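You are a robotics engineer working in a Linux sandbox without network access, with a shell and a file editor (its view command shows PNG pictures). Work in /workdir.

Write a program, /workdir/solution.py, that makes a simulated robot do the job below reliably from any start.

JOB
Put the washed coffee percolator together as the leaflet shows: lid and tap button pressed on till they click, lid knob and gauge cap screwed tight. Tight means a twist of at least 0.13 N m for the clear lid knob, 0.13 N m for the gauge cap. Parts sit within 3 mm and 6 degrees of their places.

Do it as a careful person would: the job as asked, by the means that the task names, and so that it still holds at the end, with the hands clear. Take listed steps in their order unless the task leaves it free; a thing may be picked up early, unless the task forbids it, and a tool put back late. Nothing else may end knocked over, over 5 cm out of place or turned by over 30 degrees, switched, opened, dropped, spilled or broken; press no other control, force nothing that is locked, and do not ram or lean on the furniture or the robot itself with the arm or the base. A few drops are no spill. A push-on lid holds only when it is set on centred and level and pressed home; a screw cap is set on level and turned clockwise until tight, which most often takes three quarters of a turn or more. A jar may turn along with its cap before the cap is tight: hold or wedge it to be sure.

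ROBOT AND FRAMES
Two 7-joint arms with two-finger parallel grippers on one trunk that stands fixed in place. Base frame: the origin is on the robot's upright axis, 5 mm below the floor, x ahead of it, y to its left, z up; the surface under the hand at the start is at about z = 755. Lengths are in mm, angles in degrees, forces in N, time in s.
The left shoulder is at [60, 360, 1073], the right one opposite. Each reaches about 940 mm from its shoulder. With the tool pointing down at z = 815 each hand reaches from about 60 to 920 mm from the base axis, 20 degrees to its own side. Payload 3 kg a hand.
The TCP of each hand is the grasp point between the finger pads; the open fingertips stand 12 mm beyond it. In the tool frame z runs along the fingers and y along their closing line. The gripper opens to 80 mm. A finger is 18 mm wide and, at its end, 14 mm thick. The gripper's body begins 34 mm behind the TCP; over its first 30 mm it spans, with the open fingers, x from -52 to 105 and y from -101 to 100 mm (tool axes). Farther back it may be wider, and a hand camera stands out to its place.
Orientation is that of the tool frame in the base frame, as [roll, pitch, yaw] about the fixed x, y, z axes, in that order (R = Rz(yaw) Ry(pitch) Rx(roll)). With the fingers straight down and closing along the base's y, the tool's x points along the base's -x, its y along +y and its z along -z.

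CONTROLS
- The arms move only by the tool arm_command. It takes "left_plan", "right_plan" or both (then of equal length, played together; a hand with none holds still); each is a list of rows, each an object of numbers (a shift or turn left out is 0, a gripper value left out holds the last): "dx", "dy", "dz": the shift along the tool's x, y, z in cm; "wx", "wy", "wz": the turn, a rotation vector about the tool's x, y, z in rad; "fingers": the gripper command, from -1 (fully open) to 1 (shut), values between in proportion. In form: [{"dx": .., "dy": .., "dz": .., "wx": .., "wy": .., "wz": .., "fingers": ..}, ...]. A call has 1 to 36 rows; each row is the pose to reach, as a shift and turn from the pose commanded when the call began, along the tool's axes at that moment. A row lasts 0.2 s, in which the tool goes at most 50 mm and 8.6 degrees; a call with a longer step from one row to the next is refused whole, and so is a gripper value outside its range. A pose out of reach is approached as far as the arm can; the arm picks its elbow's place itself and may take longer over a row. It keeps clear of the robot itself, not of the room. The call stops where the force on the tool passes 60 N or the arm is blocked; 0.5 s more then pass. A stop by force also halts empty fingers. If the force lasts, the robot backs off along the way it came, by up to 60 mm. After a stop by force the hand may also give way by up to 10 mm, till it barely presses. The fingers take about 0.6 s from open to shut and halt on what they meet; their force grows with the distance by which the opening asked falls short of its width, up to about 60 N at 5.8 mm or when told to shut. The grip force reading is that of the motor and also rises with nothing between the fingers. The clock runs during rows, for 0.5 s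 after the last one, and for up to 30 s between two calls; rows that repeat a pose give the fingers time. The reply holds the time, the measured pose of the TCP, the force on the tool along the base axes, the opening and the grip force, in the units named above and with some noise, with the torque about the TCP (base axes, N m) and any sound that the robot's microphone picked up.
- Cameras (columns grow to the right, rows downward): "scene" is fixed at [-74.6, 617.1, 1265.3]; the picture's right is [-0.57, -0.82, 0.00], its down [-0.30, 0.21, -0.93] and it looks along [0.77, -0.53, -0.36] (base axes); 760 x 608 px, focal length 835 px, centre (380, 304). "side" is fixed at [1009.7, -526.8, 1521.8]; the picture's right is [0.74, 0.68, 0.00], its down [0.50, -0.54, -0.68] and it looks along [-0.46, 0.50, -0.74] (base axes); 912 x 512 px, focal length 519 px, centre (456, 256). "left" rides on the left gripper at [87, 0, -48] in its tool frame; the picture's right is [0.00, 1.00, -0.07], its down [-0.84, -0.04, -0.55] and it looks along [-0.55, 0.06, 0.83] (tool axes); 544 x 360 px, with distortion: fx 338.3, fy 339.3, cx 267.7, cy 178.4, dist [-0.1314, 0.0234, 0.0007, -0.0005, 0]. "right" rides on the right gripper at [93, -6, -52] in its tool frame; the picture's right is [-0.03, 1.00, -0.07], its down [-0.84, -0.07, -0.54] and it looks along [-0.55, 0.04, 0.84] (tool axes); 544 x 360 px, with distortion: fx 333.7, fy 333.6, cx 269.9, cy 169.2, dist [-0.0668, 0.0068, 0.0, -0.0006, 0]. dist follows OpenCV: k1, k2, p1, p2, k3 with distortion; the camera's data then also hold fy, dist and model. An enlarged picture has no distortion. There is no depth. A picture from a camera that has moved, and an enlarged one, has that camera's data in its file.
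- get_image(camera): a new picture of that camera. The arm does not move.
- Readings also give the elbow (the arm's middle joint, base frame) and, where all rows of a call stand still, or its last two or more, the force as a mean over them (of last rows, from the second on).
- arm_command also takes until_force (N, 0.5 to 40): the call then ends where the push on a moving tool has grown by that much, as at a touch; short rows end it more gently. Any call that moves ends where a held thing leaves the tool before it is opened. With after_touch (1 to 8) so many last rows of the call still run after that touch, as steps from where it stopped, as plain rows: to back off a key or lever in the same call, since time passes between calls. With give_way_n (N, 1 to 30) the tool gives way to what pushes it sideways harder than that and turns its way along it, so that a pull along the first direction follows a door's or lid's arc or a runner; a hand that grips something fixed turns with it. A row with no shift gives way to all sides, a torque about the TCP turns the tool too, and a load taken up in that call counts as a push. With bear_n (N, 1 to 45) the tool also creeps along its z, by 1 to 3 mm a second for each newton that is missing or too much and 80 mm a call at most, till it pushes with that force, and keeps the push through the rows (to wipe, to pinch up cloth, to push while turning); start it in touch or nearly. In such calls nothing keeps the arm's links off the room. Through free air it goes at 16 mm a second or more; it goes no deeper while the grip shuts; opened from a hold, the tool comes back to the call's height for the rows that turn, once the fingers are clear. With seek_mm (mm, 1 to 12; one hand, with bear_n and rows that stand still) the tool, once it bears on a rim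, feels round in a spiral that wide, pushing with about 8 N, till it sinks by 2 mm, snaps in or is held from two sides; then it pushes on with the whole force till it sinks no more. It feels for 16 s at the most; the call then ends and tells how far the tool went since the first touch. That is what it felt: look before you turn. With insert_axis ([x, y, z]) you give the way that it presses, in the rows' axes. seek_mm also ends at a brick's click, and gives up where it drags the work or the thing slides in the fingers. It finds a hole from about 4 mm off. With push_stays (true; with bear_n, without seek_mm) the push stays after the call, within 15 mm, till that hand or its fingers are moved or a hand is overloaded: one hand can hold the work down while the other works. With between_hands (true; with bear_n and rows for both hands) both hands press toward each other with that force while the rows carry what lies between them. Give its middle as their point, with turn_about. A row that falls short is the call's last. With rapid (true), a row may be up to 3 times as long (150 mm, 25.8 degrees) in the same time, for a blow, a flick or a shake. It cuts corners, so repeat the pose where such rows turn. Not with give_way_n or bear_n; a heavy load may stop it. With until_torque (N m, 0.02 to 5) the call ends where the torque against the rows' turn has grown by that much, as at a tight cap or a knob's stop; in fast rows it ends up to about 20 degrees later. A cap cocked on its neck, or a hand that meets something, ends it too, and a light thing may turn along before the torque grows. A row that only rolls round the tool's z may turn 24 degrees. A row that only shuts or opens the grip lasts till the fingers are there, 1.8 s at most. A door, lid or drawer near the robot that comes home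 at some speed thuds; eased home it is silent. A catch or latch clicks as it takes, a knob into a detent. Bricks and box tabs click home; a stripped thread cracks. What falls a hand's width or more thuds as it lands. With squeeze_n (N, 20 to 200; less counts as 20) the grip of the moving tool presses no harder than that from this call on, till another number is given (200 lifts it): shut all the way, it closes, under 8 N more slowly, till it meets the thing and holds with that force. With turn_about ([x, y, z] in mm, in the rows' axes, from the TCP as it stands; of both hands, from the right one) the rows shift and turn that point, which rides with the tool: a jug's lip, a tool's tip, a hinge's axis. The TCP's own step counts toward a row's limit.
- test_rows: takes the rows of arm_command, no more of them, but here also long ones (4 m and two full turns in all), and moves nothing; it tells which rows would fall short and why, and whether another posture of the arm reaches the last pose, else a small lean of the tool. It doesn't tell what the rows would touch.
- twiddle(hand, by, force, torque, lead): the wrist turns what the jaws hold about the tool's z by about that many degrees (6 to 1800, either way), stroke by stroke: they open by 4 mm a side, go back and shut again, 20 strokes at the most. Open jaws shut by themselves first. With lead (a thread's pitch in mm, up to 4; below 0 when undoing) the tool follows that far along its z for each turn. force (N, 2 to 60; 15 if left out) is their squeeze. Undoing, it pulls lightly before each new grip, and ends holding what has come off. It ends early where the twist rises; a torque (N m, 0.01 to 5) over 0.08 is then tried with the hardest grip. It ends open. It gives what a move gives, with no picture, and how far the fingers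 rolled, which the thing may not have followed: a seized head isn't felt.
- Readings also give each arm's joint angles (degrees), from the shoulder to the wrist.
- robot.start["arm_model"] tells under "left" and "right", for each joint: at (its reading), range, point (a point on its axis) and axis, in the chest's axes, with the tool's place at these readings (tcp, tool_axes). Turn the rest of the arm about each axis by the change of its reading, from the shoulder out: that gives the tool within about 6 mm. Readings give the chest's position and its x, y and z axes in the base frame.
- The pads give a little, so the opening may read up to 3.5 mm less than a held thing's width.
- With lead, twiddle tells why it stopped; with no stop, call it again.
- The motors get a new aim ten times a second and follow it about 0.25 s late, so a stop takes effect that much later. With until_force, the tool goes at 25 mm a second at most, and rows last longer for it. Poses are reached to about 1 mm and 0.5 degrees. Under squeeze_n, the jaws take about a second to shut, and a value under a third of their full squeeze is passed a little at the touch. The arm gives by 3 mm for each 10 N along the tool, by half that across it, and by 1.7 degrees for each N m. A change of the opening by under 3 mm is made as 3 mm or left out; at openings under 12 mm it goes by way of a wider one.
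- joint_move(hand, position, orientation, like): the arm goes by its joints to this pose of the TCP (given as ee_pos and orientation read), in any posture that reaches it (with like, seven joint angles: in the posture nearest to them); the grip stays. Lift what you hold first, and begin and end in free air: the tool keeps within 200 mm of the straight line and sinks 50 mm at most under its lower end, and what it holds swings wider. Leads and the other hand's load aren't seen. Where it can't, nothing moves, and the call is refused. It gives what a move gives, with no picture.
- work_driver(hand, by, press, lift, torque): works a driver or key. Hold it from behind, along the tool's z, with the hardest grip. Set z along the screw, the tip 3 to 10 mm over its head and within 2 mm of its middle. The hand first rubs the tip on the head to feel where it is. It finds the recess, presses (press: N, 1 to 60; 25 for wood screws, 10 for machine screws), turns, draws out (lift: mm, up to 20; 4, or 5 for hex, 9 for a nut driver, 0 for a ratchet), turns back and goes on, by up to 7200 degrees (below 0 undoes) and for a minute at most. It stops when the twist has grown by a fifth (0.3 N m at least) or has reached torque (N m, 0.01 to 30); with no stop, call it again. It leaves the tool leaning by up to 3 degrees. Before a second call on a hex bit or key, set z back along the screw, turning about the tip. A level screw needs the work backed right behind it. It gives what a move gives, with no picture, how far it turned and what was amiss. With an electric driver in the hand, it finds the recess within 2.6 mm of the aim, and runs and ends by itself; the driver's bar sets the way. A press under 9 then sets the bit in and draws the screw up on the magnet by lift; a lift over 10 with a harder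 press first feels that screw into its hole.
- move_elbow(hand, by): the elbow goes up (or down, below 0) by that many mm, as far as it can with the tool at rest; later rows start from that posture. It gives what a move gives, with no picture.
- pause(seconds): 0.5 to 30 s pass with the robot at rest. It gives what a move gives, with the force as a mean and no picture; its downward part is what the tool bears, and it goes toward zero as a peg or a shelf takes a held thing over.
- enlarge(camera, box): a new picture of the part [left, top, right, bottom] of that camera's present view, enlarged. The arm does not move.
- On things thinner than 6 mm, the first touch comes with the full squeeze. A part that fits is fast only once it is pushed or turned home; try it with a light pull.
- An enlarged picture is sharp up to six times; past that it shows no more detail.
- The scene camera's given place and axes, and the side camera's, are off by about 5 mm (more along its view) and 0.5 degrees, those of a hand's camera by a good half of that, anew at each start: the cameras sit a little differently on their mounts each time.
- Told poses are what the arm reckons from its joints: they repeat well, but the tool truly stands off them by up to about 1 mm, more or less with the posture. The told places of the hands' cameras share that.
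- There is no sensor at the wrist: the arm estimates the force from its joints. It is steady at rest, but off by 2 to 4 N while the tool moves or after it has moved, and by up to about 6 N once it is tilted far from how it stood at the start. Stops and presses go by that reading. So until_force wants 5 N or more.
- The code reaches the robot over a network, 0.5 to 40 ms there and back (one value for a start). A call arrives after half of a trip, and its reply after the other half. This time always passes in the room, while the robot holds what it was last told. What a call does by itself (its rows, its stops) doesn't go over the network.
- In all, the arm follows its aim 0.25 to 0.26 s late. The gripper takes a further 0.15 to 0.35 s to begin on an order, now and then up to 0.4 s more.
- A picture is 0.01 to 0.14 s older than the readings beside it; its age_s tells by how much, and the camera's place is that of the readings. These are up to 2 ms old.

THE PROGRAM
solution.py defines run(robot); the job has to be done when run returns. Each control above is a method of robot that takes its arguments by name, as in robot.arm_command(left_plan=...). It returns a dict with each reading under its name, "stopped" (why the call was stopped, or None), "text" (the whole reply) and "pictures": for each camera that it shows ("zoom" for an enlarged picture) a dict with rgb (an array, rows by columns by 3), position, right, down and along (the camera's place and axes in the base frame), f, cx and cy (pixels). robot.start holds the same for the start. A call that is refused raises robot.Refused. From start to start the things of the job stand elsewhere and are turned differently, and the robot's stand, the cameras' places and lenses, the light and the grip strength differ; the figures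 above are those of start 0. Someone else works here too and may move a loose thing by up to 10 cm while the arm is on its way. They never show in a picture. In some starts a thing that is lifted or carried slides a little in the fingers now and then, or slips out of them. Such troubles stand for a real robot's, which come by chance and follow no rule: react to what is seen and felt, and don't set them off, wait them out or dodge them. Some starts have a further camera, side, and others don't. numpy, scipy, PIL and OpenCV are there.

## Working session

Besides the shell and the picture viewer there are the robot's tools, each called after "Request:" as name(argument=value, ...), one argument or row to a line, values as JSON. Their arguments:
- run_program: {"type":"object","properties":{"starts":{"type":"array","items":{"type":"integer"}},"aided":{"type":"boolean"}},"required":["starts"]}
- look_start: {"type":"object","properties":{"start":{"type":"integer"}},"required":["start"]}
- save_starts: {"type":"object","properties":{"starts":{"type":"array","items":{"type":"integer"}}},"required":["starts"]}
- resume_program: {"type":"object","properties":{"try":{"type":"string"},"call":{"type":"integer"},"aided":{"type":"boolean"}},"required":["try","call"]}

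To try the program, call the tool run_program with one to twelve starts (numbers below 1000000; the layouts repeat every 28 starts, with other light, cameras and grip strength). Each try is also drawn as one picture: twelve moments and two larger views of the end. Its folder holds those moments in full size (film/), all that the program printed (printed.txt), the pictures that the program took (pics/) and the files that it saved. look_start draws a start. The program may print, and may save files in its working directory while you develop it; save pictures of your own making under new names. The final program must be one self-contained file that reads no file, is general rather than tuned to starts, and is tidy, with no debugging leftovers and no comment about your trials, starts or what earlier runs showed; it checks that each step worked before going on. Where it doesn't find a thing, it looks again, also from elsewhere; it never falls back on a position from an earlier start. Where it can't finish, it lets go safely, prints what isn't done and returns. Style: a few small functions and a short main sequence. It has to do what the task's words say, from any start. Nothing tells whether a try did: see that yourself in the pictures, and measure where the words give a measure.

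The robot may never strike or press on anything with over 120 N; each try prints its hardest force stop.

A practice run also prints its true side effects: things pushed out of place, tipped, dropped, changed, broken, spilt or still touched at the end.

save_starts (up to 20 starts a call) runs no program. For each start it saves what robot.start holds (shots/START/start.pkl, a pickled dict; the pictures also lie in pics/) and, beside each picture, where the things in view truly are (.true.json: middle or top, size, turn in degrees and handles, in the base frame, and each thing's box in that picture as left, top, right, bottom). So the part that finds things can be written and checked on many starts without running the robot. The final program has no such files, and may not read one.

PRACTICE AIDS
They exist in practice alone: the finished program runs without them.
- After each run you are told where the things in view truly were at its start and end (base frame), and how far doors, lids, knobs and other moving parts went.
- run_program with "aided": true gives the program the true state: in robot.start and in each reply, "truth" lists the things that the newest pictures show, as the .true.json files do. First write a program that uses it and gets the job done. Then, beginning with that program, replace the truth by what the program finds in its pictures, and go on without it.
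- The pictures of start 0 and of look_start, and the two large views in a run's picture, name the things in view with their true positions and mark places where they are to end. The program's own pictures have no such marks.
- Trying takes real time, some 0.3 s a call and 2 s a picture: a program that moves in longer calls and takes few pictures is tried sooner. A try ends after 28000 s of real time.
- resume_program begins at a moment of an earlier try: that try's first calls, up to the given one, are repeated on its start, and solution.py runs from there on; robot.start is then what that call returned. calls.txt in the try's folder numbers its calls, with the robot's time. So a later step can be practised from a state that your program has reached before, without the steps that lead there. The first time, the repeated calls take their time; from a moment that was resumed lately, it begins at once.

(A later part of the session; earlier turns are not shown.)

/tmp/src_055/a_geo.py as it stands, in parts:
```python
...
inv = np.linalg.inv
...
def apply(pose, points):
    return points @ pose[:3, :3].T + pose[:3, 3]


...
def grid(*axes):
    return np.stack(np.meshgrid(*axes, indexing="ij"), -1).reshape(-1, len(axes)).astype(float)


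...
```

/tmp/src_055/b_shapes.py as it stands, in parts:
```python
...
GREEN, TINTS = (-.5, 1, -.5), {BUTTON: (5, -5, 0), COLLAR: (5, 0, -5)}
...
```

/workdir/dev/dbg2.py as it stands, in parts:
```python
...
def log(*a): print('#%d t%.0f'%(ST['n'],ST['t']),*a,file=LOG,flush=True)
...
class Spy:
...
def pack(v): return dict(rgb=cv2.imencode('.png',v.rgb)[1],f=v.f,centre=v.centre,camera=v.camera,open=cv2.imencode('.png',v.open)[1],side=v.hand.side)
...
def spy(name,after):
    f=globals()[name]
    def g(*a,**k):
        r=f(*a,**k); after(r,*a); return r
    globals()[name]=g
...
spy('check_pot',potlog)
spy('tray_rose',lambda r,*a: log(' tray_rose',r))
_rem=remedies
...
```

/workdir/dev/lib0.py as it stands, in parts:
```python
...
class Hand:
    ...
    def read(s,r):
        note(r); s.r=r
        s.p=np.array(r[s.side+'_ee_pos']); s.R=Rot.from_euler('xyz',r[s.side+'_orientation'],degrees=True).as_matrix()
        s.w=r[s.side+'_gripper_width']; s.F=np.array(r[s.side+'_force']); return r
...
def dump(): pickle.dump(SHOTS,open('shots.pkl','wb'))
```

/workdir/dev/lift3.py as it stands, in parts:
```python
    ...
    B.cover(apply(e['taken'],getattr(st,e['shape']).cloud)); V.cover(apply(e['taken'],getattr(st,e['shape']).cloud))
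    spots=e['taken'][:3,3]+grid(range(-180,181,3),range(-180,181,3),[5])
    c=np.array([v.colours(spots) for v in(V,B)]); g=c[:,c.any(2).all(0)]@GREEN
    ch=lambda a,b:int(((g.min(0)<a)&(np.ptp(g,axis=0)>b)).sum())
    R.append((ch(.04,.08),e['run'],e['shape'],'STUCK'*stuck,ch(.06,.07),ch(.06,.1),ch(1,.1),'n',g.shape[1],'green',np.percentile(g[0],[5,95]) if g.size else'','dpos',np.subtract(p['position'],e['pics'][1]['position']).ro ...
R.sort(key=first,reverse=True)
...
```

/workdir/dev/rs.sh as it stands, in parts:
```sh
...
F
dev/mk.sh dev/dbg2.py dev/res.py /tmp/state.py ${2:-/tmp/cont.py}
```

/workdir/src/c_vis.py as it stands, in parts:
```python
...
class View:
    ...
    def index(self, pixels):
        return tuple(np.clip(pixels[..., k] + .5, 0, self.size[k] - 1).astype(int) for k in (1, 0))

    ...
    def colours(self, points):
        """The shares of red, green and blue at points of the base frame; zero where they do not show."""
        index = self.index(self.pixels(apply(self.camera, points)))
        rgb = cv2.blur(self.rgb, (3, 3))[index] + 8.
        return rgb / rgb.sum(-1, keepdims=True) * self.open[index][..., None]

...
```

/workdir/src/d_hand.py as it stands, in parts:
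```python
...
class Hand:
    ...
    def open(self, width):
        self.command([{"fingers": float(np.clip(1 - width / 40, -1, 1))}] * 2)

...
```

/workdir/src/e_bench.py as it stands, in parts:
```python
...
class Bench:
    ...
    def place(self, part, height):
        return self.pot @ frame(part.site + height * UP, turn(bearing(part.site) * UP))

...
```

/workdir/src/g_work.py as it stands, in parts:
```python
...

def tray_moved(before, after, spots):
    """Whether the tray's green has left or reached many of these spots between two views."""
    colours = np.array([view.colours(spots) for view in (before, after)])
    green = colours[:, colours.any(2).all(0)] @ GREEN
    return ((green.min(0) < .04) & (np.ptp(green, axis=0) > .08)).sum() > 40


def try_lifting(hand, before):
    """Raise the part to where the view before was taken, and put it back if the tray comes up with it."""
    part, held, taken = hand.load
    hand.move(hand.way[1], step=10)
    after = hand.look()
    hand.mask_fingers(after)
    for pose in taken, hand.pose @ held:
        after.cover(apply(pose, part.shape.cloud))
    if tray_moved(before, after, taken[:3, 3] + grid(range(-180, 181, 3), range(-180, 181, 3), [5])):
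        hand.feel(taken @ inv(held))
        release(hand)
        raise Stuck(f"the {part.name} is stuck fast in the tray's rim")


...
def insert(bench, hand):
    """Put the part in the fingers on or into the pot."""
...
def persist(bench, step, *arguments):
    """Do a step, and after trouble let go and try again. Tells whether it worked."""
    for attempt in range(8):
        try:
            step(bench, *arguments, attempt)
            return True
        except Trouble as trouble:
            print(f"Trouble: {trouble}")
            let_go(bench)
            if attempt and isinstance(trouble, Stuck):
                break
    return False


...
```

View /tmp/a.png

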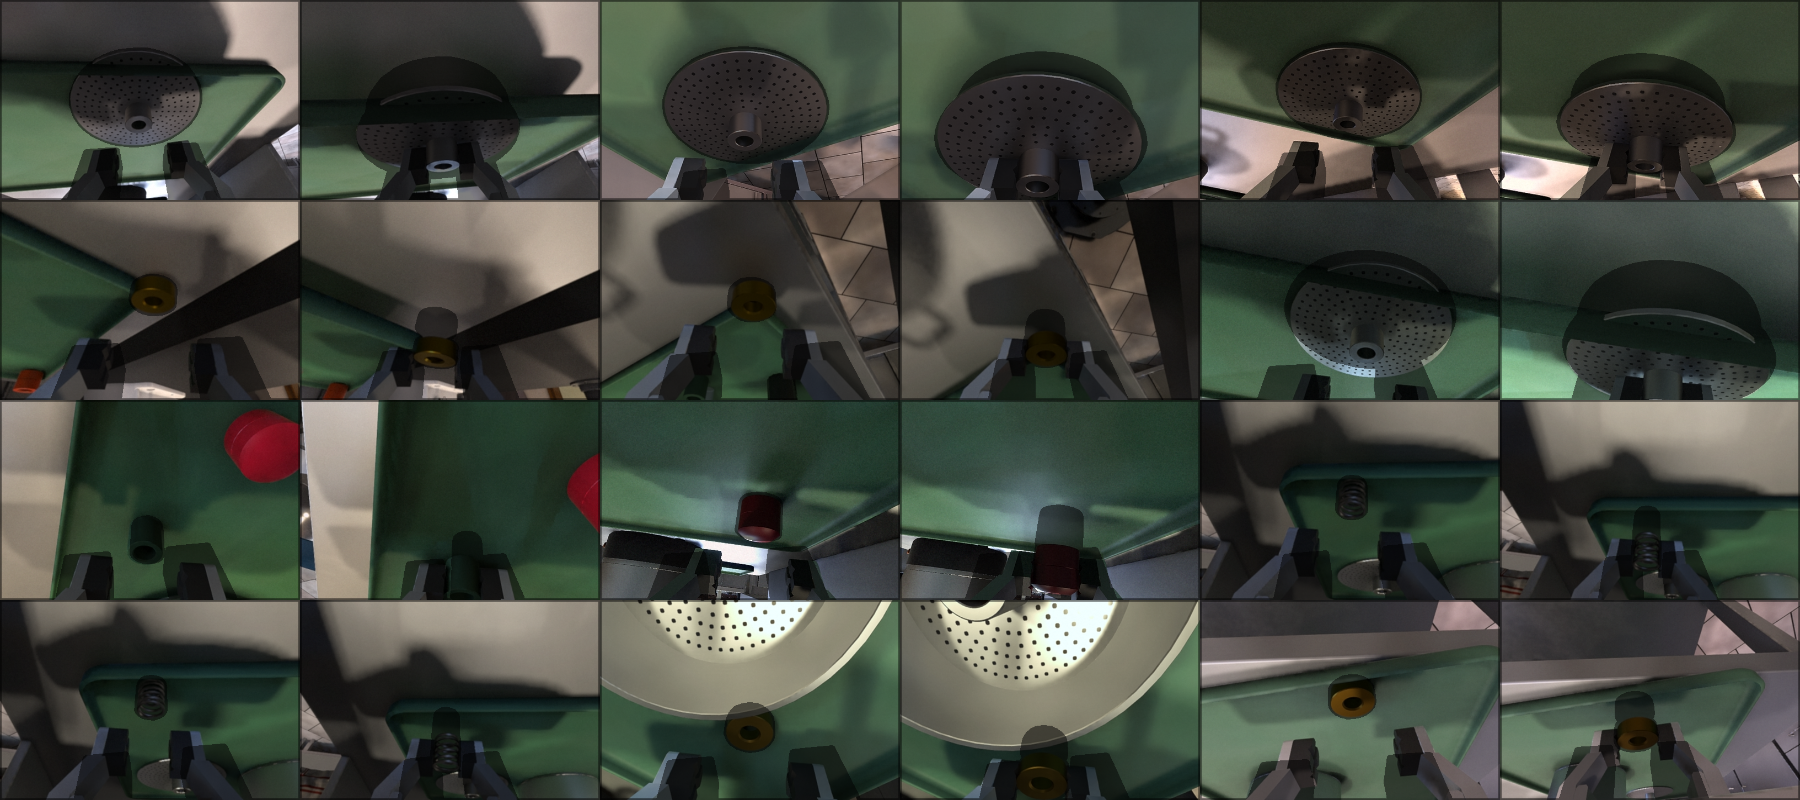

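```bash
cd /workdir && cat > /tmp/e.py <<'E'
import sys,re; sys.path.insert(0,'dev'); from sub import sub
s=open('src/g_work.py').read()
old=s[s.index('def tray_moved'):s.index('def try_lifting')]
sub('g',old,'''def tray_change(before, after):
    """The share of the picture that a tray's green has left or reached between two views from one place."""
    spots = apply(inv(before.camera), grid(range(-100, 101, 2), range(-70, 71, 2), [130]))
    was, now = before.colours(spots), after.colours(spots)
    return np.mean((abs((now - was) @ GREEN) > .055) & was.any(1) & now.any(1))


''')
sub('g','if tray_moved(before, after, taken[:3, 3] + grid(range(-180, 181, 3), range(-180, 181, 3), [5])):','if tray_change(before, after) > .02:')
sub('g','''        except Trouble as trouble:
            print(''','''        except (Trouble, ValueError) as trouble:
            print(''')
p='dev/dbg2.py'; s=open(p).read()
s=s.replace("spy('tray_rose',lambda r,*a: log(' tray_rose',r))","""def tc(r,a,b):
    log(' tray_change %.4f'%r); cv2.imwrite('lift%d.png'%ST['n'],np.hstack([cv2.resize(np.uint8(v.rgb[...,::-1]*(.5+.5*v.open[...,None])),(400,265)) for v in(a,b)])); pickle.dump([pack(a),pack(b)],open('lift%d.pkl'%ST['n'],'wb'))
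spy('tray_change',tc)""")
open(p,'w').write(s)
p='dev/lift3.py'; s=open(p).read()
s=s.replace("spots=e['taken'][:3,3]+grid(range(-180,181,3),range(-180,181,3),[5])","C=inv(V.camera); rays=grid(range(-100,101,2),range(-70,71,2),[130])@C[:3,:3].T; spots=C[:3,3]+rays*((e['taken'][2,3]+5-C[2,3])/rays[:,2:].clip(None,-20))")
s=s.replace("int(((g.min(0)<a)&(np.ptp(g,axis=0)>b)).sum())","round(((g.min(0)<a)&(np.ptp(g,axis=0)>b)).sum()/len(spots),3)").replace("ch(.04,.08)","ch(1,.055)").replace("ch(.06,.07),ch(.06,.1),ch(1,.1)","ch(1,.045),ch(1,.07),ch(.04,.045)").replace("i<22","i<18")
open(p,'w').write(s)
E
python3 /tmp/e.py; OMP_NUM_THREADS=1 python3 dev/lift3.py | cut -c1-70; dev/mk.sh dev/dbg2.py
```

```text
0.146 057_start236 SPRING STUCK 0.155 0.096 0.153 n 5154 green [-0.01 
0.122 052_start12 SPRING STUCK 0.132 0.104 0.131 n 4591 green [-0.01  
0.099 056_start232 COLLAR STUCK 0.115 0.084 0.096 n 5621 green [-0.   
0.097 048_start12 SPRING STUCK 0.112 0.077 0.106 n 3862 green [-0.02  
0.096 048_start19 SPRING  0.101 0.092 0.095 n 4642 green [-0.29  0.14]
0.078 057_start242 SPREADER STUCK 0.081 0.07 0.079 n 2859 green [-0.01
0.077 048_start18 SPREADER STUCK 0.082 0.042 0.082 n 3746 green [-0.02
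0.064 048_start18 SPREADER STUCK 0.07 0.05 0.07 n 3620 green [-0.02  0
0.057 048_start3 SPREADER STUCK 0.058 0.055 0.058 n 3478 green [-0.02 
0.053 051_start18 SPREADER STUCK 0.056 0.045 0.056 n 3337 green [-0.02
0.05 048_start3 SPREADER STUCK 0.056 0.036 0.056 n 3985 green [-0.01  
0.047 048_start18 SPREADER STUCK 0.049 0.041 0.049 n 3291 green [-0.02
0.044 048_start22 COLLAR  0.046 0.035 0.043 n 4181 green [0.01 0.11] d
0.04 048_start8 COLLAR STUCK 0.048 0.03 0.031 n 4497 green [-0.01  0.1
0.039 054_start146 STEM  0.044 0.034 0.041 n 5159 green [0.   0.12] dp
0.033 054_start155 COLLAR  0.037 0.027 0.036 n 4038 green [0.01 0.1 ] 
0.021 051_start6 STEM  0.027 0.014 0.023 n 6203 green [0.01 0.11] dpos
0.02 049_start27 COLLAR  0.024 0.011 0.024 n 4775 green [-0.02  0.07] 
0.014 051_start8 COLLAR STUCK 0.017 0.01 0.011 n 4155 green [-0.01  0.
0.013 056_start227 SPREADER STUCK 0.022 0.005 0.006 n 3220 green [0.02
1526 solution.py
```

Request:
run_program(
  starts=[227,232,236,242,239,230,241,190,195,194],
  aided=true,
)

```text
start 227: the program ran to its end; ended at 468 s after 300 calls; force stops 0; side effects: none; picture: runs/058_start227/film.png
truly, at the start (base frame, mm): coffee percolator middle [705.0, -68.0, 854.0], turned -88.0 degrees; pump stem middle [637.0, 228.0, 836.0], turned -32.0 degrees; basket spring middle [791.0, 66.0, 765.0], turned 166.0 degrees; brass collar middle [585.0, 247.0, 760.0], turned 151.0 degrees; coffee basket middle [727.0, 123.0, 776.0], turned 75.0 degrees; spreader plate middle [813.0, 248.0, 765.0], turned 142.0 degrees; gauge tube middle [603.0, -378.0, 821.0], turned 97.0 degrees; percolator lid middle [749.0, -278.0, 771.0], turned 32.0 degrees; clear lid knob middle [622.0, -220.0, 769.0], turned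 -65.0 degrees; gauge cap middle [561.0, -351.0, 768.0], turned -94.0 degrees; tap button middle [576.0, -248.0, 766.0], turned -47.0 degrees; green parts tray middle [733.0, 179.0, 757.0], turned -97.0 degrees; green parts tray middle [691.0, -309.0, 762.0], turned -91.0 degrees; coffee percolator leaflet middle [953.0, -97.0, 1036.0], turned -97.0 degrees
truly, at the end (base frame, mm): coffee percolator middle [705.0, -68.0, 854.0], turned -88.0 degrees; pump stem middle [730.0, -68.0, 875.0], turned -13.0 degrees; basket spring middle [730.0, -69.0, 874.0], turned -169.0 degrees; brass collar middle [731.0, -69.0, 888.0], turned 176.0 degrees; coffee basket middle [729.0, -68.0, 915.0], turned 107.0 degrees; spreader plate middle [811.0, 245.0, 766.0], turned 149.0 degrees; gauge tube middle [603.0, -378.0, 821.0], turned 97.0 degrees; percolator lid middle [749.0, -278.0, 771.0], turned 32.0 degrees; clear lid knob middle [622.0, -220.0, 769.0], turned -65.0 degrees; gauge cap middle [561.0, -351.0, 768.0], turned -94.0 degrees; tap button middle [576.0, -248.0, 766.0], turned -47.0 degrees
truly, parts that move: mash mill crank turns from 0 (shut) to 360 (open) degrees: -0 at the start, -0 to -0 on the way, -0 at the end
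Trouble: the brass collar is not where it was seen
Trouble: the spreader plate is stuck fast in the tray's rim
Trouble: the spreader plate is stuck fast in the tray's rim
Not done: spreader plate, lid, lid knob, gauge tube, gauge cap, tap button
t 468.3 calls 300 cpu 131

start 232: the program ran to its end; ended at 306 s after 190 calls; force stops 0; side effects: none; picture: runs/058_start232/film.png
truly, at the start (base frame, mm): coffee percolator middle [429.0, -86.0, 849.0], turned -82.0 degrees; pump stem middle [380.0, -375.0, 830.0], turned -1.0 degrees; basket spring middle [623.0, -388.0, 761.0], turned 116.0 degrees; brass collar middle [265.0, 49.0, 757.0], turned -3.0 degrees; coffee basket middle [438.0, -290.0, 772.0], turned -179.0 degrees; spreader plate middle [547.0, -252.0, 760.0], turned -71.0 degrees; gauge tube middle [367.0, 144.0, 816.0], turned 13.0 degrees; percolator lid middle [451.0, 237.0, 767.0], turned -162.0 degrees; clear lid knob middle [340.0, 238.0, 765.0], turned -66.0 degrees; gauge cap middle [293.0, 157.0, 764.0], turned -28.0 degrees; tap button middle [283.0, 243.0, 762.0], turned 121.0 degrees; coffee percolator leaflet middle [675.0, -44.0, 1033.0], turned -85.0 degrees; mash mill crank middle [850.0, 61.0, 1061.0], turned to -0.0 degrees (shut 0.0, open 360.0); green parts tray middle [473.0, -329.0, 753.0], turned -71.0 degrees; green parts tray middle [408.0, 198.0, 758.0], turned -79.0 degrees
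truly, at the end (base frame, mm): coffee percolator middle [429.0, -86.0, 849.0], turned -82.0 degrees; pump stem middle [454.0, -84.0, 869.0], turned -68.0 degrees; brass collar middle [270.0, 57.0, 758.0], turned -5.0 degrees; coffee basket middle [438.0, -290.0, 772.0], turned -179.0 degrees; spreader plate middle [547.0, -252.0, 760.0], turned -71.0 degrees; gauge tube middle [393.0, 184.0, 765.0], turned -41.0 degrees; percolator lid middle [455.0, 244.0, 767.0], turned -162.0 degrees; clear lid knob middle [345.0, 245.0, 765.0], turned -66.0 degrees; gauge cap middle [297.0, 164.0, 764.0], turned -28.0 degrees; tap button middle [287.0, 250.0, 762.0], turned 121.0 degrees; green parts tray middle [412.0, 206.0, 758.0], turned -80.0 degrees
truly, parts that move: mash mill crank turns from 0 (shut) to 360 (open) degrees: -0 at the start, -0 to -0 on the way, -0 at the end
Trouble: something is in the way of the brass collar
Trouble: the brass collar is stuck fast in the tray's rim
Not done: brass collar, coffee basket, spreader plate, lid, lid knob, gauge tube, gauge cap, tap button
t 306.4 calls 190 cpu 84

start 236: the program ran to its end; ended at 361 s after 205 calls; force stops 0; side effects: none; picture: runs/058_start236/film.png
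truly, at the start (base frame, mm): coffee percolator middle [696.0, 83.0, 854.0], turned 87.0 degrees; pump stem middle [875.0, 366.0, 835.0], turned -71.0 degrees; basket spring middle [745.0, 214.0, 763.0], turned -56.0 degrees; brass collar middle [826.0, 441.0, 757.0], turned 102.0 degrees; coffee basket middle [695.0, 338.0, 774.0], turned -136.0 degrees; spreader plate middle [858.0, 278.0, 761.0], turned -103.0 degrees; gauge tube middle [744.0, -208.0, 820.0], turned 177.0 degrees; percolator lid middle [866.0, -94.0, 769.0], turned 172.0 degrees; clear lid knob middle [720.0, -109.0, 767.0], turned -72.0 degrees; gauge cap middle [697.0, -196.0, 766.0], turned -132.0 degrees; tap button middle [650.0, -115.0, 764.0], turned -35.0 degrees; green parts tray middle [748.0, 334.0, 754.0], turned -86.0 degrees; green parts tray middle [799.0, -148.0, 760.0], turned -78.0 degrees
truly, at the end (base frame, mm): coffee percolator middle [687.0, 80.0, 854.0], turned -76.0 degrees; pump stem middle [713.0, 86.0, 875.0], turned -119.0 degrees; basket spring middle [744.0, 215.0, 763.0], turned -57.0 degrees; brass collar middle [830.0, 441.0, 757.0], turned 101.0 degrees; coffee basket middle [697.0, 340.0, 774.0], turned -138.0 degrees; spreader plate middle [859.0, 276.0, 761.0], turned -104.0 degrees; gauge tube middle [744.0, -208.0, 820.0], turned 177.0 degrees; percolator lid middle [866.0, -94.0, 769.0], turned 172.0 degrees; clear lid knob middle [720.0, -109.0, 767.0], turned -72.0 degrees; gauge cap middle [697.0, -196.0, 766.0], turned -132.0 degrees; tap button middle [650.0, -115.0, 764.0], turned -35.0 degrees
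truly, parts that move: mash mill crank turns from 0 (shut) to 360 (open) degrees: -0 at the start, -0 to -0 on the way, -0 at the end
Trouble: the basket spring is stuck fast in the tray's rim
Trouble: the basket spring is stuck fast in the tray's rim
Not done: basket spring, brass collar, coffee basket, spreader plate, lid, lid knob, gauge tube, gauge cap, tap button
t 360.9 calls 205 cpu 146

start 242: the program ran to its end; ended at 434 s after 280 calls; force stops 0; side effects: none; picture: runs/058_start242/film.png
truly, at the start (base frame, mm): coffee percolator middle [690.0, -92.0, 846.0], turned -111.0 degrees; pump stem middle [732.0, 206.0, 827.0], turned 96.0 degrees; basket spring middle [656.0, 108.0, 758.0], turned -96.0 degrees; brass collar middle [784.0, 271.0, 753.0], turned 95.0 degrees; coffee basket middle [754.0, 117.0, 769.0], turned -96.0 degrees; spreader plate middle [904.0, 211.0, 758.0], turned -36.0 degrees; gauge tube middle [646.0, -431.0, 813.0], turned -3.0 degrees; percolator lid middle [804.0, -359.0, 764.0], turned -152.0 degrees; clear lid knob middle [660.0, -298.0, 762.0], turned 112.0 degrees; gauge cap middle [625.0, -370.0, 761.0], turned 15.0 degrees; tap button middle [591.0, -301.0, 759.0], turned 98.0 degrees; green parts tray middle [731.0, -353.0, 755.0], turned -91.0 degrees; green parts tray middle [769.0, 170.0, 750.0], turned -96.0 degrees
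truly, at the end (base frame, mm): coffee percolator middle [688.0, -102.0, 846.0], turned -80.0 degrees; pump stem middle [714.0, -99.0, 866.0], turned 121.0 degrees; basket spring middle [713.0, -99.0, 865.0], turned -116.0 degrees; brass collar middle [714.0, -99.0, 879.0], turned 135.0 degrees; coffee basket middle [713.0, -99.0, 905.0], turned -86.0 degrees; spreader plate middle [901.0, 213.0, 758.0], turned -36.0 degrees; gauge tube middle [646.0, -431.0, 813.0], turned -3.0 degrees; percolator lid middle [804.0, -359.0, 764.0], turned -152.0 degrees; clear lid knob middle [660.0, -298.0, 762.0], turned 112.0 degrees; gauge cap middle [625.0, -370.0, 761.0], turned 15.0 degrees; tap button middle [591.0, -301.0, 759.0], turned 98.0 degrees
truly, parts that move: mash mill crank turns from 0 (shut) to 360 (open) degrees: -0 at the start, -0 to -0 on the way, -0 at the end
Trouble: the spreader plate is stuck fast in the tray's rim
Trouble: the spreader plate is stuck fast in the tray's rim
Not done: spreader plate, lid, lid knob, gauge tube, gauge cap, tap button
t 433.7 calls 280 cpu 83

start 239: the program ran to its end; ended at 433 s after 238 calls; force stops 0; side effects: perk stem on the floor; picture: runs/058_start239/film.png
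truly, at the start (base frame, mm): coffee percolator middle [547.0, 140.0, 856.0], turned -96.0 degrees; pump stem middle [479.0, 276.0, 772.0], turned -109.0 degrees; basket spring middle [432.0, 194.0, 761.0], turned -174.0 degrees; brass collar middle [676.0, 369.0, 762.0], turned -62.0 degrees; coffee basket middle [530.0, 331.0, 778.0], turned -45.0 degrees; spreader plate middle [590.0, 452.0, 765.0], turned -20.0 degrees; gauge tube middle [568.0, -208.0, 822.0], turned 132.0 degrees; percolator lid middle [670.0, -82.0, 773.0], turned -99.0 degrees; clear lid knob middle [558.0, -59.0, 771.0], turned -12.0 degrees; gauge cap middle [500.0, -181.0, 770.0], turned 145.0 degrees; tap button middle [477.0, -98.0, 767.0], turned -32.0 degrees; coffee percolator leaflet middle [822.0, 158.0, 1038.0], turned -85.0 degrees; green parts tray middle [540.0, 399.0, 759.0], turned -89.0 degrees; green parts tray middle [621.0, -115.0, 763.0], turned -75.0 degrees
truly, at the end (base frame, mm): coffee percolator middle [545.0, 133.0, 856.0], turned -81.0 degrees; pump stem middle [120.0, 511.0, 14.0], turned 171.0 degrees; basket spring middle [432.0, 194.0, 761.0], turned -174.0 degrees; brass collar middle [719.0, 427.0, 762.0], turned -63.0 degrees; coffee basket middle [508.0, 433.0, 778.0], turned -96.0 degrees; spreader plate middle [634.0, 413.0, 765.0], turned -22.0 degrees; gauge tube middle [568.0, -208.0, 822.0], turned 132.0 degrees; percolator lid middle [670.0, -82.0, 773.0], turned -99.0 degrees; clear lid knob middle [558.0, -59.0, 771.0], turned -12.0 degrees; gauge cap middle [500.0, -181.0, 770.0], turned 145.0 degrees; tap button middle [477.0, -98.0, 767.0], turned -32.0 degrees
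truly, parts that move: mash mill crank turns from 0 (shut) to 360 (open) degrees: -0 at the start, -0 to -0 on the way, -0 at the end
Trouble: the left hand fell short
Trouble: the pump stem is not to be seen
Trouble: the pump stem is not to be seen
Trouble: the pump stem is not where it was seen
Trouble: the pump stem is not to be seen
too many attempts
t 433.1 calls 238 cpu 603

start 230: the program ran to its end; ended at 867 s after 516 calls; force stops 0; side effects: none; picture: runs/058_start230/film.png
truly, at the start (base frame, mm): coffee percolator middle [723.0, 96.0, 855.0], turned -69.0 degrees; pump stem middle [720.0, 401.0, 776.0], turned 118.0 degrees; basket spring middle [806.0, 254.0, 768.0], turned 84.0 degrees; brass collar middle [603.0, 291.0, 764.0], turned 93.0 degrees; coffee basket middle [686.0, 288.0, 780.0], turned -83.0 degrees; spreader plate middle [725.0, 424.0, 771.0], turned 17.0 degrees; gauge tube middle [720.0, -219.0, 822.0], turned 3.0 degrees; percolator lid middle [827.0, -161.0, 775.0], turned -3.0 degrees; clear lid knob middle [728.0, -100.0, 773.0], turned -19.0 degrees; gauge cap middle [655.0, -212.0, 772.0], turned -58.0 degrees; tap button middle [645.0, -127.0, 770.0], turned -169.0 degrees; green parts tray middle [689.0, 341.0, 761.0], turned -83.0 degrees
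truly, at the end (base frame, mm): coffee percolator middle [764.0, 25.0, 855.0], turned -71.0 degrees; pump stem middle [788.0, 32.0, 875.0], turned 179.0 degrees; basket spring middle [789.0, 32.0, 874.0], turned 23.0 degrees; brass collar middle [789.0, 33.0, 887.0], turned 19.0 degrees; coffee basket middle [788.0, 32.0, 913.0], turned -49.0 degrees; spreader plate middle [788.0, 32.0, 941.0], turned 68.0 degrees; gauge tube middle [720.0, -219.0, 822.0], turned 3.0 degrees; percolator lid middle [787.0, 32.0, 963.0], turned -45.0 degrees; clear lid knob middle [787.0, 32.0, 991.0], turned -46.0 degrees; gauge cap middle [655.0, -212.0, 772.0], turned -58.0 degrees; tap button middle [645.0, -127.0, 770.0], turned -169.0 degrees; coffee percolator leaflet middle [966.0, 122.0, 1041.0], turned -83.0 degrees; green parts tray middle [689.0, 343.0, 761.0], turned -83.0 degrees
truly, parts that move: mash mill crank turns from 0 (shut) to 360 (open) degrees: -0 at the start, -0 to -0 on the way, -0 at the end; cheese grater crank turns from 0 (shut) to 360 (open) degrees: -0 at the start, -0 to -0 on the way, -0 at the end
Trouble: the pump stem is not where it was seen
Trouble: the left hand fell short
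Trouble: the left hand fell short
Trouble: the left hand fell short
Trouble: the lid knob is not where it was seen
Trouble: the left hand fell short
too many attempts
t 867.0 calls 516 cpu 443

start 241: the program ran to its end; ended at 1088 s after 671 calls; force stops 1, the hardest at 60 N; side effects: none; picture: runs/058_start241/film.png
truly, at the start (base frame, mm): coffee percolator middle [467.0, -12.0, 849.0], turned -77.0 degrees; pump stem middle [418.0, -375.0, 830.0], turned 160.0 degrees; basket spring middle [353.0, -82.0, 753.0], turned -174.0 degrees; brass collar middle [398.0, -245.0, 754.0], turned 174.0 degrees; coffee basket middle [529.0, -221.0, 770.0], turned 122.0 degrees; spreader plate middle [547.0, -338.0, 758.0], turned -24.0 degrees; gauge tube middle [542.0, 306.0, 815.0], turned -75.0 degrees; percolator lid middle [397.0, 232.0, 765.0], turned 24.0 degrees; clear lid knob middle [517.0, 178.0, 763.0], turned 42.0 degrees; gauge cap middle [603.0, 298.0, 762.0], turned -26.0 degrees; tap button middle [593.0, 228.0, 760.0], turned -102.0 degrees; coffee percolator leaflet middle [730.0, 2.0, 1030.0], turned -83.0 degrees; mash mill crank middle [901.0, 113.0, 1059.0], turned to -0.0 degrees (shut 0.0, open 360.0); green parts tray middle [477.0, 240.0, 756.0], turned 100.0 degrees; green parts tray middle [540.0, -267.0, 751.0], turned 94.0 degrees; cheese grater crank middle [951.0, -254.0, 1052.0], turned to -0.0 degrees (shut 0.0, open 360.0)
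truly, at the end (base frame, mm): coffee percolator middle [473.0, -12.0, 849.0], turned -88.0 degrees; pump stem middle [498.0, -11.0, 870.0], turned -169.0 degrees; basket spring middle [498.0, -10.0, 869.0], turned -113.0 degrees; brass collar middle [498.0, -11.0, 883.0], turned -52.0 degrees; coffee basket middle [498.0, -11.0, 910.0], turned 138.0 degrees; spreader plate middle [498.0, -11.0, 940.0], turned -69.0 degrees; gauge tube middle [429.0, -81.0, 871.0], turned -95.0 degrees; percolator lid middle [498.0, -11.0, 963.0], turned 85.0 degrees; clear lid knob middle [498.0, -11.0, 987.0], turned 98.0 degrees; gauge cap middle [429.0, -81.0, 930.0], turned 174.0 degrees; tap button middle [385.0, -16.0, 829.0], turned -10.0 degrees; green parts tray middle [477.0, 240.0, 756.0], turned 100.0 degrees
truly, parts that move: mash mill crank turns from 0 (shut) to 360 (open) degrees: -0 at the start, -0 to -0 on the way, -0 at the end; cheese grater crank turns from 0 (shut) to 360 (open) degrees: -0 at the start, -0 to -0 on the way, -0 at the end
Trouble: the fingers missed the lid
The percolator is put together.
t 1088.2 calls 671 cpu 111

start 190: the program ran to its end; ended at 967 s after 612 calls; force stops 0; side effects: none; picture: runs/058_start190/film.png
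truly, at the start (base frame, mm): coffee percolator middle [686.0, -19.0, 850.0], turned -93.0 degrees; pump stem middle [662.0, -175.0, 832.0], turned -9.0 degrees; basket spring middle [555.0, -323.0, 762.0], turned -26.0 degrees; brass collar middle [618.0, -221.0, 757.0], turned 79.0 degrees; coffee basket middle [676.0, -287.0, 774.0], turned -97.0 degrees; spreader plate middle [787.0, -243.0, 761.0], turned -158.0 degrees; gauge tube middle [687.0, 175.0, 817.0], turned 146.0 degrees; percolator lid middle [814.0, 271.0, 768.0], turned -116.0 degrees; clear lid knob middle [705.0, 292.0, 766.0], turned 124.0 degrees; gauge cap middle [632.0, 213.0, 765.0], turned -32.0 degrees; tap button middle [636.0, 307.0, 763.0], turned 110.0 degrees; green parts tray middle [694.0, -263.0, 755.0], turned -98.0 degrees; coffee percolator leaflet middle [972.0, -35.0, 1034.0], turned -96.0 degrees; green parts tray middle [759.0, 245.0, 759.0], turned -86.0 degrees
truly, at the end (base frame, mm): coffee percolator middle [686.0, -21.0, 850.0], turned -80.0 degrees; pump stem middle [711.0, -17.0, 871.0], turned -32.0 degrees; basket spring middle [711.0, -17.0, 870.0], turned 24.0 degrees; brass collar middle [710.0, -17.0, 884.0], turned -115.0 degrees; coffee basket middle [710.0, -17.0, 910.0], turned -73.0 degrees; spreader plate middle [712.0, -17.0, 940.0], turned -167.0 degrees; gauge tube middle [653.0, -94.0, 872.0], turned 108.0 degrees; percolator lid middle [711.0, -17.0, 962.0], turned -122.0 degrees; clear lid knob middle [711.0, -17.0, 985.0], turned -136.0 degrees; gauge cap middle [653.0, -94.0, 929.0], turned 159.0 degrees; tap button middle [601.0, -37.0, 831.0], turned -155.0 degrees
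The percolator is put together.
t 967.0 calls 612 cpu 88

start 195: the program ran to its end; ended at 1009 s after 647 calls; force stops 0; side effects: none; picture: runs/058_start195/film.png
truly, at the start (base frame, mm): coffee percolator middle [730.0, -12.0, 855.0], turned -107.0 degrees; pump stem middle [771.0, 339.0, 836.0], turned -175.0 degrees; basket spring middle [666.0, 180.0, 766.0], turned -4.0 degrees; brass collar middle [612.0, 296.0, 761.0], turned -152.0 degrees; coffee basket middle [759.0, 220.0, 777.0], turned 154.0 degrees; spreader plate middle [915.0, 303.0, 765.0], turned -110.0 degrees; gauge tube middle [734.0, -308.0, 822.0], turned -120.0 degrees; percolator lid middle [838.0, -243.0, 773.0], turned 48.0 degrees; clear lid knob middle [692.0, -188.0, 771.0], turned -94.0 degrees; gauge cap middle [671.0, -293.0, 770.0], turned -6.0 degrees; tap button middle [639.0, -223.0, 767.0], turned -35.0 degrees; green parts tray middle [784.0, 268.0, 758.0], turned -86.0 degrees; green parts tray middle [780.0, -253.0, 763.0], turned -77.0 degrees
truly, at the end (base frame, mm): coffee percolator middle [726.0, -21.0, 855.0], turned -88.0 degrees; pump stem middle [752.0, -21.0, 875.0], turned -172.0 degrees; basket spring middle [753.0, -21.0, 874.0], turned -51.0 degrees; brass collar middle [752.0, -21.0, 889.0], turned 164.0 degrees; coffee basket middle [752.0, -21.0, 914.0], turned 171.0 degrees; spreader plate middle [752.0, -21.0, 944.0], turned -169.0 degrees; gauge tube middle [683.0, -88.0, 876.0], turned -98.0 degrees; percolator lid middle [751.0, -21.0, 967.0], turned 92.0 degrees; clear lid knob middle [751.0, -21.0, 990.0], turned 58.0 degrees; gauge cap middle [682.0, -88.0, 934.0], turned 16.0 degrees; tap button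 middle [640.0, -24.0, 836.0], turned 150.0 degrees
truly, parts that move: mash mill crank turns from 0 (shut) to 360 (open) degrees: -0 at the start, -0 to -0 on the way, -0 at the end
The percolator is put together.
t 1008.7 calls 647 cpu 88

start 194: the program ran to its end; ended at 1025 s after 649 calls; force stops 0; side effects: none; picture: runs/058_start194/film.png
truly, at the start (base frame, mm): coffee percolator middle [656.0, 18.0, 848.0], turned -104.0 degrees; pump stem middle [560.0, -305.0, 828.0], turned -82.0 degrees; basket spring middle [538.0, 82.0, 751.0], turned 72.0 degrees; brass collar middle [566.0, -179.0, 750.0], turned -26.0 degrees; coffee basket middle [649.0, -170.0, 767.0], turned -85.0 degrees; spreader plate middle [688.0, -289.0, 754.0], turned -27.0 degrees; gauge tube middle [739.0, 319.0, 813.0], turned 56.0 degrees; percolator lid middle [620.0, 241.0, 763.0], turned -65.0 degrees; clear lid knob middle [732.0, 204.0, 761.0], turned 31.0 degrees; gauge cap middle [805.0, 330.0, 760.0], turned -21.0 degrees; tap button middle [796.0, 235.0, 757.0], turned -119.0 degrees; green parts tray middle [704.0, -239.0, 747.0], turned 93.0 degrees; green parts tray middle [680.0, 270.0, 753.0], turned 93.0 degrees; coffee percolator leaflet middle [933.0, 19.0, 1027.0], turned -87.0 degrees
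truly, at the end (base frame, mm): coffee percolator middle [654.0, 3.0, 848.0], turned -82.0 degrees; pump stem middle [680.0, 7.0, 869.0], turned -58.0 degrees; basket spring middle [679.0, 8.0, 868.0], turned 45.0 degrees; brass collar middle [679.0, 7.0, 883.0], turned 41.0 degrees; coffee basket middle [681.0, 7.0, 910.0], turned -76.0 degrees; spreader plate middle [681.0, 6.0, 941.0], turned -5.0 degrees; gauge tube middle [616.0, -70.0, 870.0], turned 1.0 degrees; percolator lid middle [680.0, 7.0, 964.0], turned -74.0 degrees; clear lid knob middle [680.0, 7.0, 988.0], turned -32.0 degrees; gauge cap middle [616.0, -70.0, 930.0], turned -158.0 degrees; tap button middle [565.0, -9.0, 828.0], turned -128.0 degrees
Trouble: the left hand fell short
The percolator is put together.
t 1024.8 calls 649 cpu 120
```

```bash
cd /workdir; for s in 227 232 236 242 239 230 241 190 195 194; do echo "$s: $(grep -o 'tray_change .*' runs/058_start$s/log.txt | cut -d' ' -f2 | tr '\n' ' ')"; done; echo; cat dev/lg.sh; grep -n "TROUBLE" runs/058_start{239,230,241,194}/log.txt | cut -c6-170; echo; awk '/TROUBLE/{print; exit} {print}' runs/058_start239/log.txt | grep -v "search\|check_pot" | tail -22 | cut -c1-230
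```

```text
227: 0.0039 0.0000 0.0318 0.0315 
232: 0.0000 0.1424 
236: 0.1658 0.1671 
242: 0.0001 0.0740 0.0715 
239: 0.0000 0.0086 
230: 0.0008 
241: 0.0029 0.0000 
190: 
195: 0.0000 0.0000 
194: 0.0043 0.0000 

#!/bin/bash
# lg.sh run from to : compact log between call numbers
awk -v a=${2:-0} -v b=${3:-99999} '{n=substr($1,2)+0} n>=a&&n<=b' /workdir/runs/$1/log.txt | grep -v -e "\['hardest press[^,]*,[^,]*$" -e 'fit check_pot' -e " pot \[" | sed -e "s/ t[0-9]* */ /; s/\.0\([],]\)/\1/g; s/[{}',]//g; s/  */ /g; s/\[ /[/g; s/ \]/]/g; s/ yaw [-0-9.]*$//; s/stopped in row \([0-9]*\) ([a-z]* hand): the \(force\|torque\).*/STOP \2]/; s/until_//; s/.head pan.*//" | cut -c1-${W:-190} | head -${N:-70}
058_start239/log.txt:44:#106 t216 !! TROUBLE the left hand fell short @ ['fetch', 'move_aside', 'set_down', 'move'] true [468.0, 465.0, 805.0] tilt 91 z[776.0, 834.0
058_start239/log.txt:62:#138 t240 !! TROUBLE the pump stem is not to be seen @ ['need'] true [120.0, 511.0, 14.0] tilt 95 z[-20.0, 47.0] yaw 171.0
058_start239/log.txt:78:#168 t289 !! TROUBLE the pump stem is not to be seen @ ['need'] true [120.0, 511.0, 14.0] tilt 95 z[-20.0, 47.0] yaw 171.0
058_start239/log.txt:99:#204 t377 !! TROUBLE the pump stem is not where it was seen @ ['fetch', 'pick', 'take_hold', 'see_part', 'confirm'] true [120.0, 511.0, 14.0]
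058_start239/log.txt:115:#236 t400 !! TROUBLE the pump stem is not to be seen @ ['need'] true [120.0, 511.0, 14.0] tilt 95 z[-20.0, 47.0] yaw 171.0
058_start230/log.txt:32:#80 t136 !! TROUBLE the pump stem is not where it was seen @ ['fetch', 'pick', 'take_hold', 'see_part', 'confirm'] true [588.0, 206.0, 773.0]
058_start230/log.txt:188:#395 t654 !! TROUBLE the left hand fell short @ ['fasten', 'take_hold', 'move'] true [787.0, 32.0, 991.0] tilt 0 z[977.0, 1005.0] yaw -46.0
058_start230/log.txt:203:#419 t696 !! TROUBLE the left hand fell short @ ['fasten', 'take_hold', 'move'] true [787.0, 32.0, 991.0] tilt 0 z[977.0, 1005.0] yaw -46.0
058_start230/log.txt:218:#444 t738 !! TROUBLE the left hand fell short @ ['fasten', 'take_hold', 'move'] true [787.0, 32.0, 991.0] tilt 0 z[977.0, 1005.0] yaw -46.0
058_start230/log.txt:233:#485 t810 !! TROUBLE the lid knob is not where it was seen @ ['fetch', 'pick', 'take_hold', 'see_part', 'confirm'] true [787.0, 32.0, 991.0]
058_start230/log.txt:248:#510 t855 !! TROUBLE the left hand fell short @ ['fasten', 'take_hold', 'move'] true [787.0, 32.0, 991.0] tilt 0 z[977.0, 1005.0] yaw -46.0
058_start241/log.txt:107:#236 t370 !! TROUBLE the fingers missed the lid @ ['fetch', 'pick', 'take_hold', 'confirm'] true [397.0, 232.0, 765.0] tilt 0 z[748.0, 782.0
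058_start194/log.txt:20:#70 t113 !! TROUBLE the left hand fell short @ ['face_pot', 'g', 'carry_pot', 'release', 'leave', 'move'] true [560.0, -305.0, 828.0] tilt 0 

#73 t115  pot [569.79 136.36 750.81] S 1.002 face -171.0 true [570.15 136.98] 751.0 -171.0
#73 t115  carried pot 14.0 [0. 0. 0.]
#73 t115   plan_pick right risk 75.77 [541.51 256.28 773.95] [-17.41  24.     0.  ] up [-54.   0. 248.]
#73 t115  remedies [('40.9', 'move_', 'p stem'), ('43.1', 'move_', 'spring'), ('13.5', 'move_', 'basket'), ('22.4', 'g', [94.0, -16.0]), ('22.5', 'g', [38.0, -32.0]), ('25.9', 'g', [82.0, 47.0]), ('24.1', 'g', [-17.0, -47.0]), ('2
#73 t115   plan_pick left risk 0.30 [528.97 330.39 799.69] [-60.   0.   0.] up [  0.   0. 227.]
#79 t144  fit see_part BASKET [0.77 0.63] d [ 0.07 -0.22 -1.13] at [529.  330.2 777.5] tilt 0.0 true [530.0, 331.0, 778.0] tilt 0 z[757.0, 800.0] yaw -45.0
#79 t144  fit see_part BASKET [0.77 0.63] d [ 0.07 -0.23  0.91] at [529.  330.2 777.5] tilt 0.0 true [530.0, 331.0, 778.0] tilt 0 z[757.0, 800.0] yaw -45.0
#81 t148    left {'until_force': 6} [528.9 329.9 797.9] yaw -60 F [2.0, 0.8, 2.0] Tz 0.09 w 31.2 
#82 t149    left {'squeeze_n': 45} [528.9 329.8 797.9] yaw -60 F [1.9, 0.6, 1.1] Tz 0.06 w 16.5 
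#85 t152  tray_change 0.0000
#86 t154   plan_setting_down left risk 0.17 [513.69 360.55 797.55] [-80.9   0.3   0. ] up [  0.   0. 229.]
#89 t162    left {'until_force': 6} [513.4 360.2 797.9] yaw -81 F [-0.1, 0.3, 3.5] Tz 0.09 w 16.5 ["stopped in row 7 (left hand): the force on the tool changed by as much as was asked; the commanded pose now lies on the row's line
#91 t166   plan_pick right risk 68.27 [541.51 256.28 773.95] [-17.41  24.     0.  ] up [-54.   0. 248.]
#91 t166  remedies [('10.6', 'move_', 'p stem'), ('12.9', 'move_', 'spring'), ('13.5', 'move_', 'basket'), ('13.1', 'g', [94.0, -16.0]), ('13.1', 'g', [38.0, -32.0]), ('13.1', 'g', [82.0, 47.0]), ('13.1', 'g', [-17.0, -47.0]), ('1
#91 t166   plan_pick left risk 9.13 [493.5  271.33 772.74] [-17.41   0.     0.  ] up [  0.  66. 249.]
#97 t198  fit see_part STEM [0.59 0.74] d [ 1.41 -0.76 -1.58] at [479.6 275.4 769.5] tilt 92.9 true [479.0, 276.0, 772.0] tilt 93 z[741.0, 804.0] yaw -109.0
#97 t198  fit see_part STEM [0.57 0.73] d [ 1.25 -0.73  0.1 ] at [479.4 275.4 769. ] tilt 93.8 true [479.0, 276.0, 772.0] tilt 93 z[741.0, 804.0] yaw -109.0
#99 t202    left {'until_force': 6} [494.7 270.3 770.6] yaw -17 F [0.5, 0.7, 1.5] Tz -0.13 w 16.5 
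#100 t203    left {'squeeze_n': 60} [494.7 270.5 770.7] yaw -17 F [-0.1, 0.5, 1.1] Tz 0.21 w 8.7 
#103 t206  tray_change 0.0086
#104 t209   plan_setting_down left risk 3.56 [480.5  473.31 772.3 ] [30.   0.8 -0. ] up [  0.   0. 250.]
#106 t216 !! TROUBLE the left hand fell short @ ['fetch', 'move_aside', 'set_down', 'move'] true [468.0, 465.0, 805.0] tilt 91 z[776.0, 834.0] yaw -61.0
```

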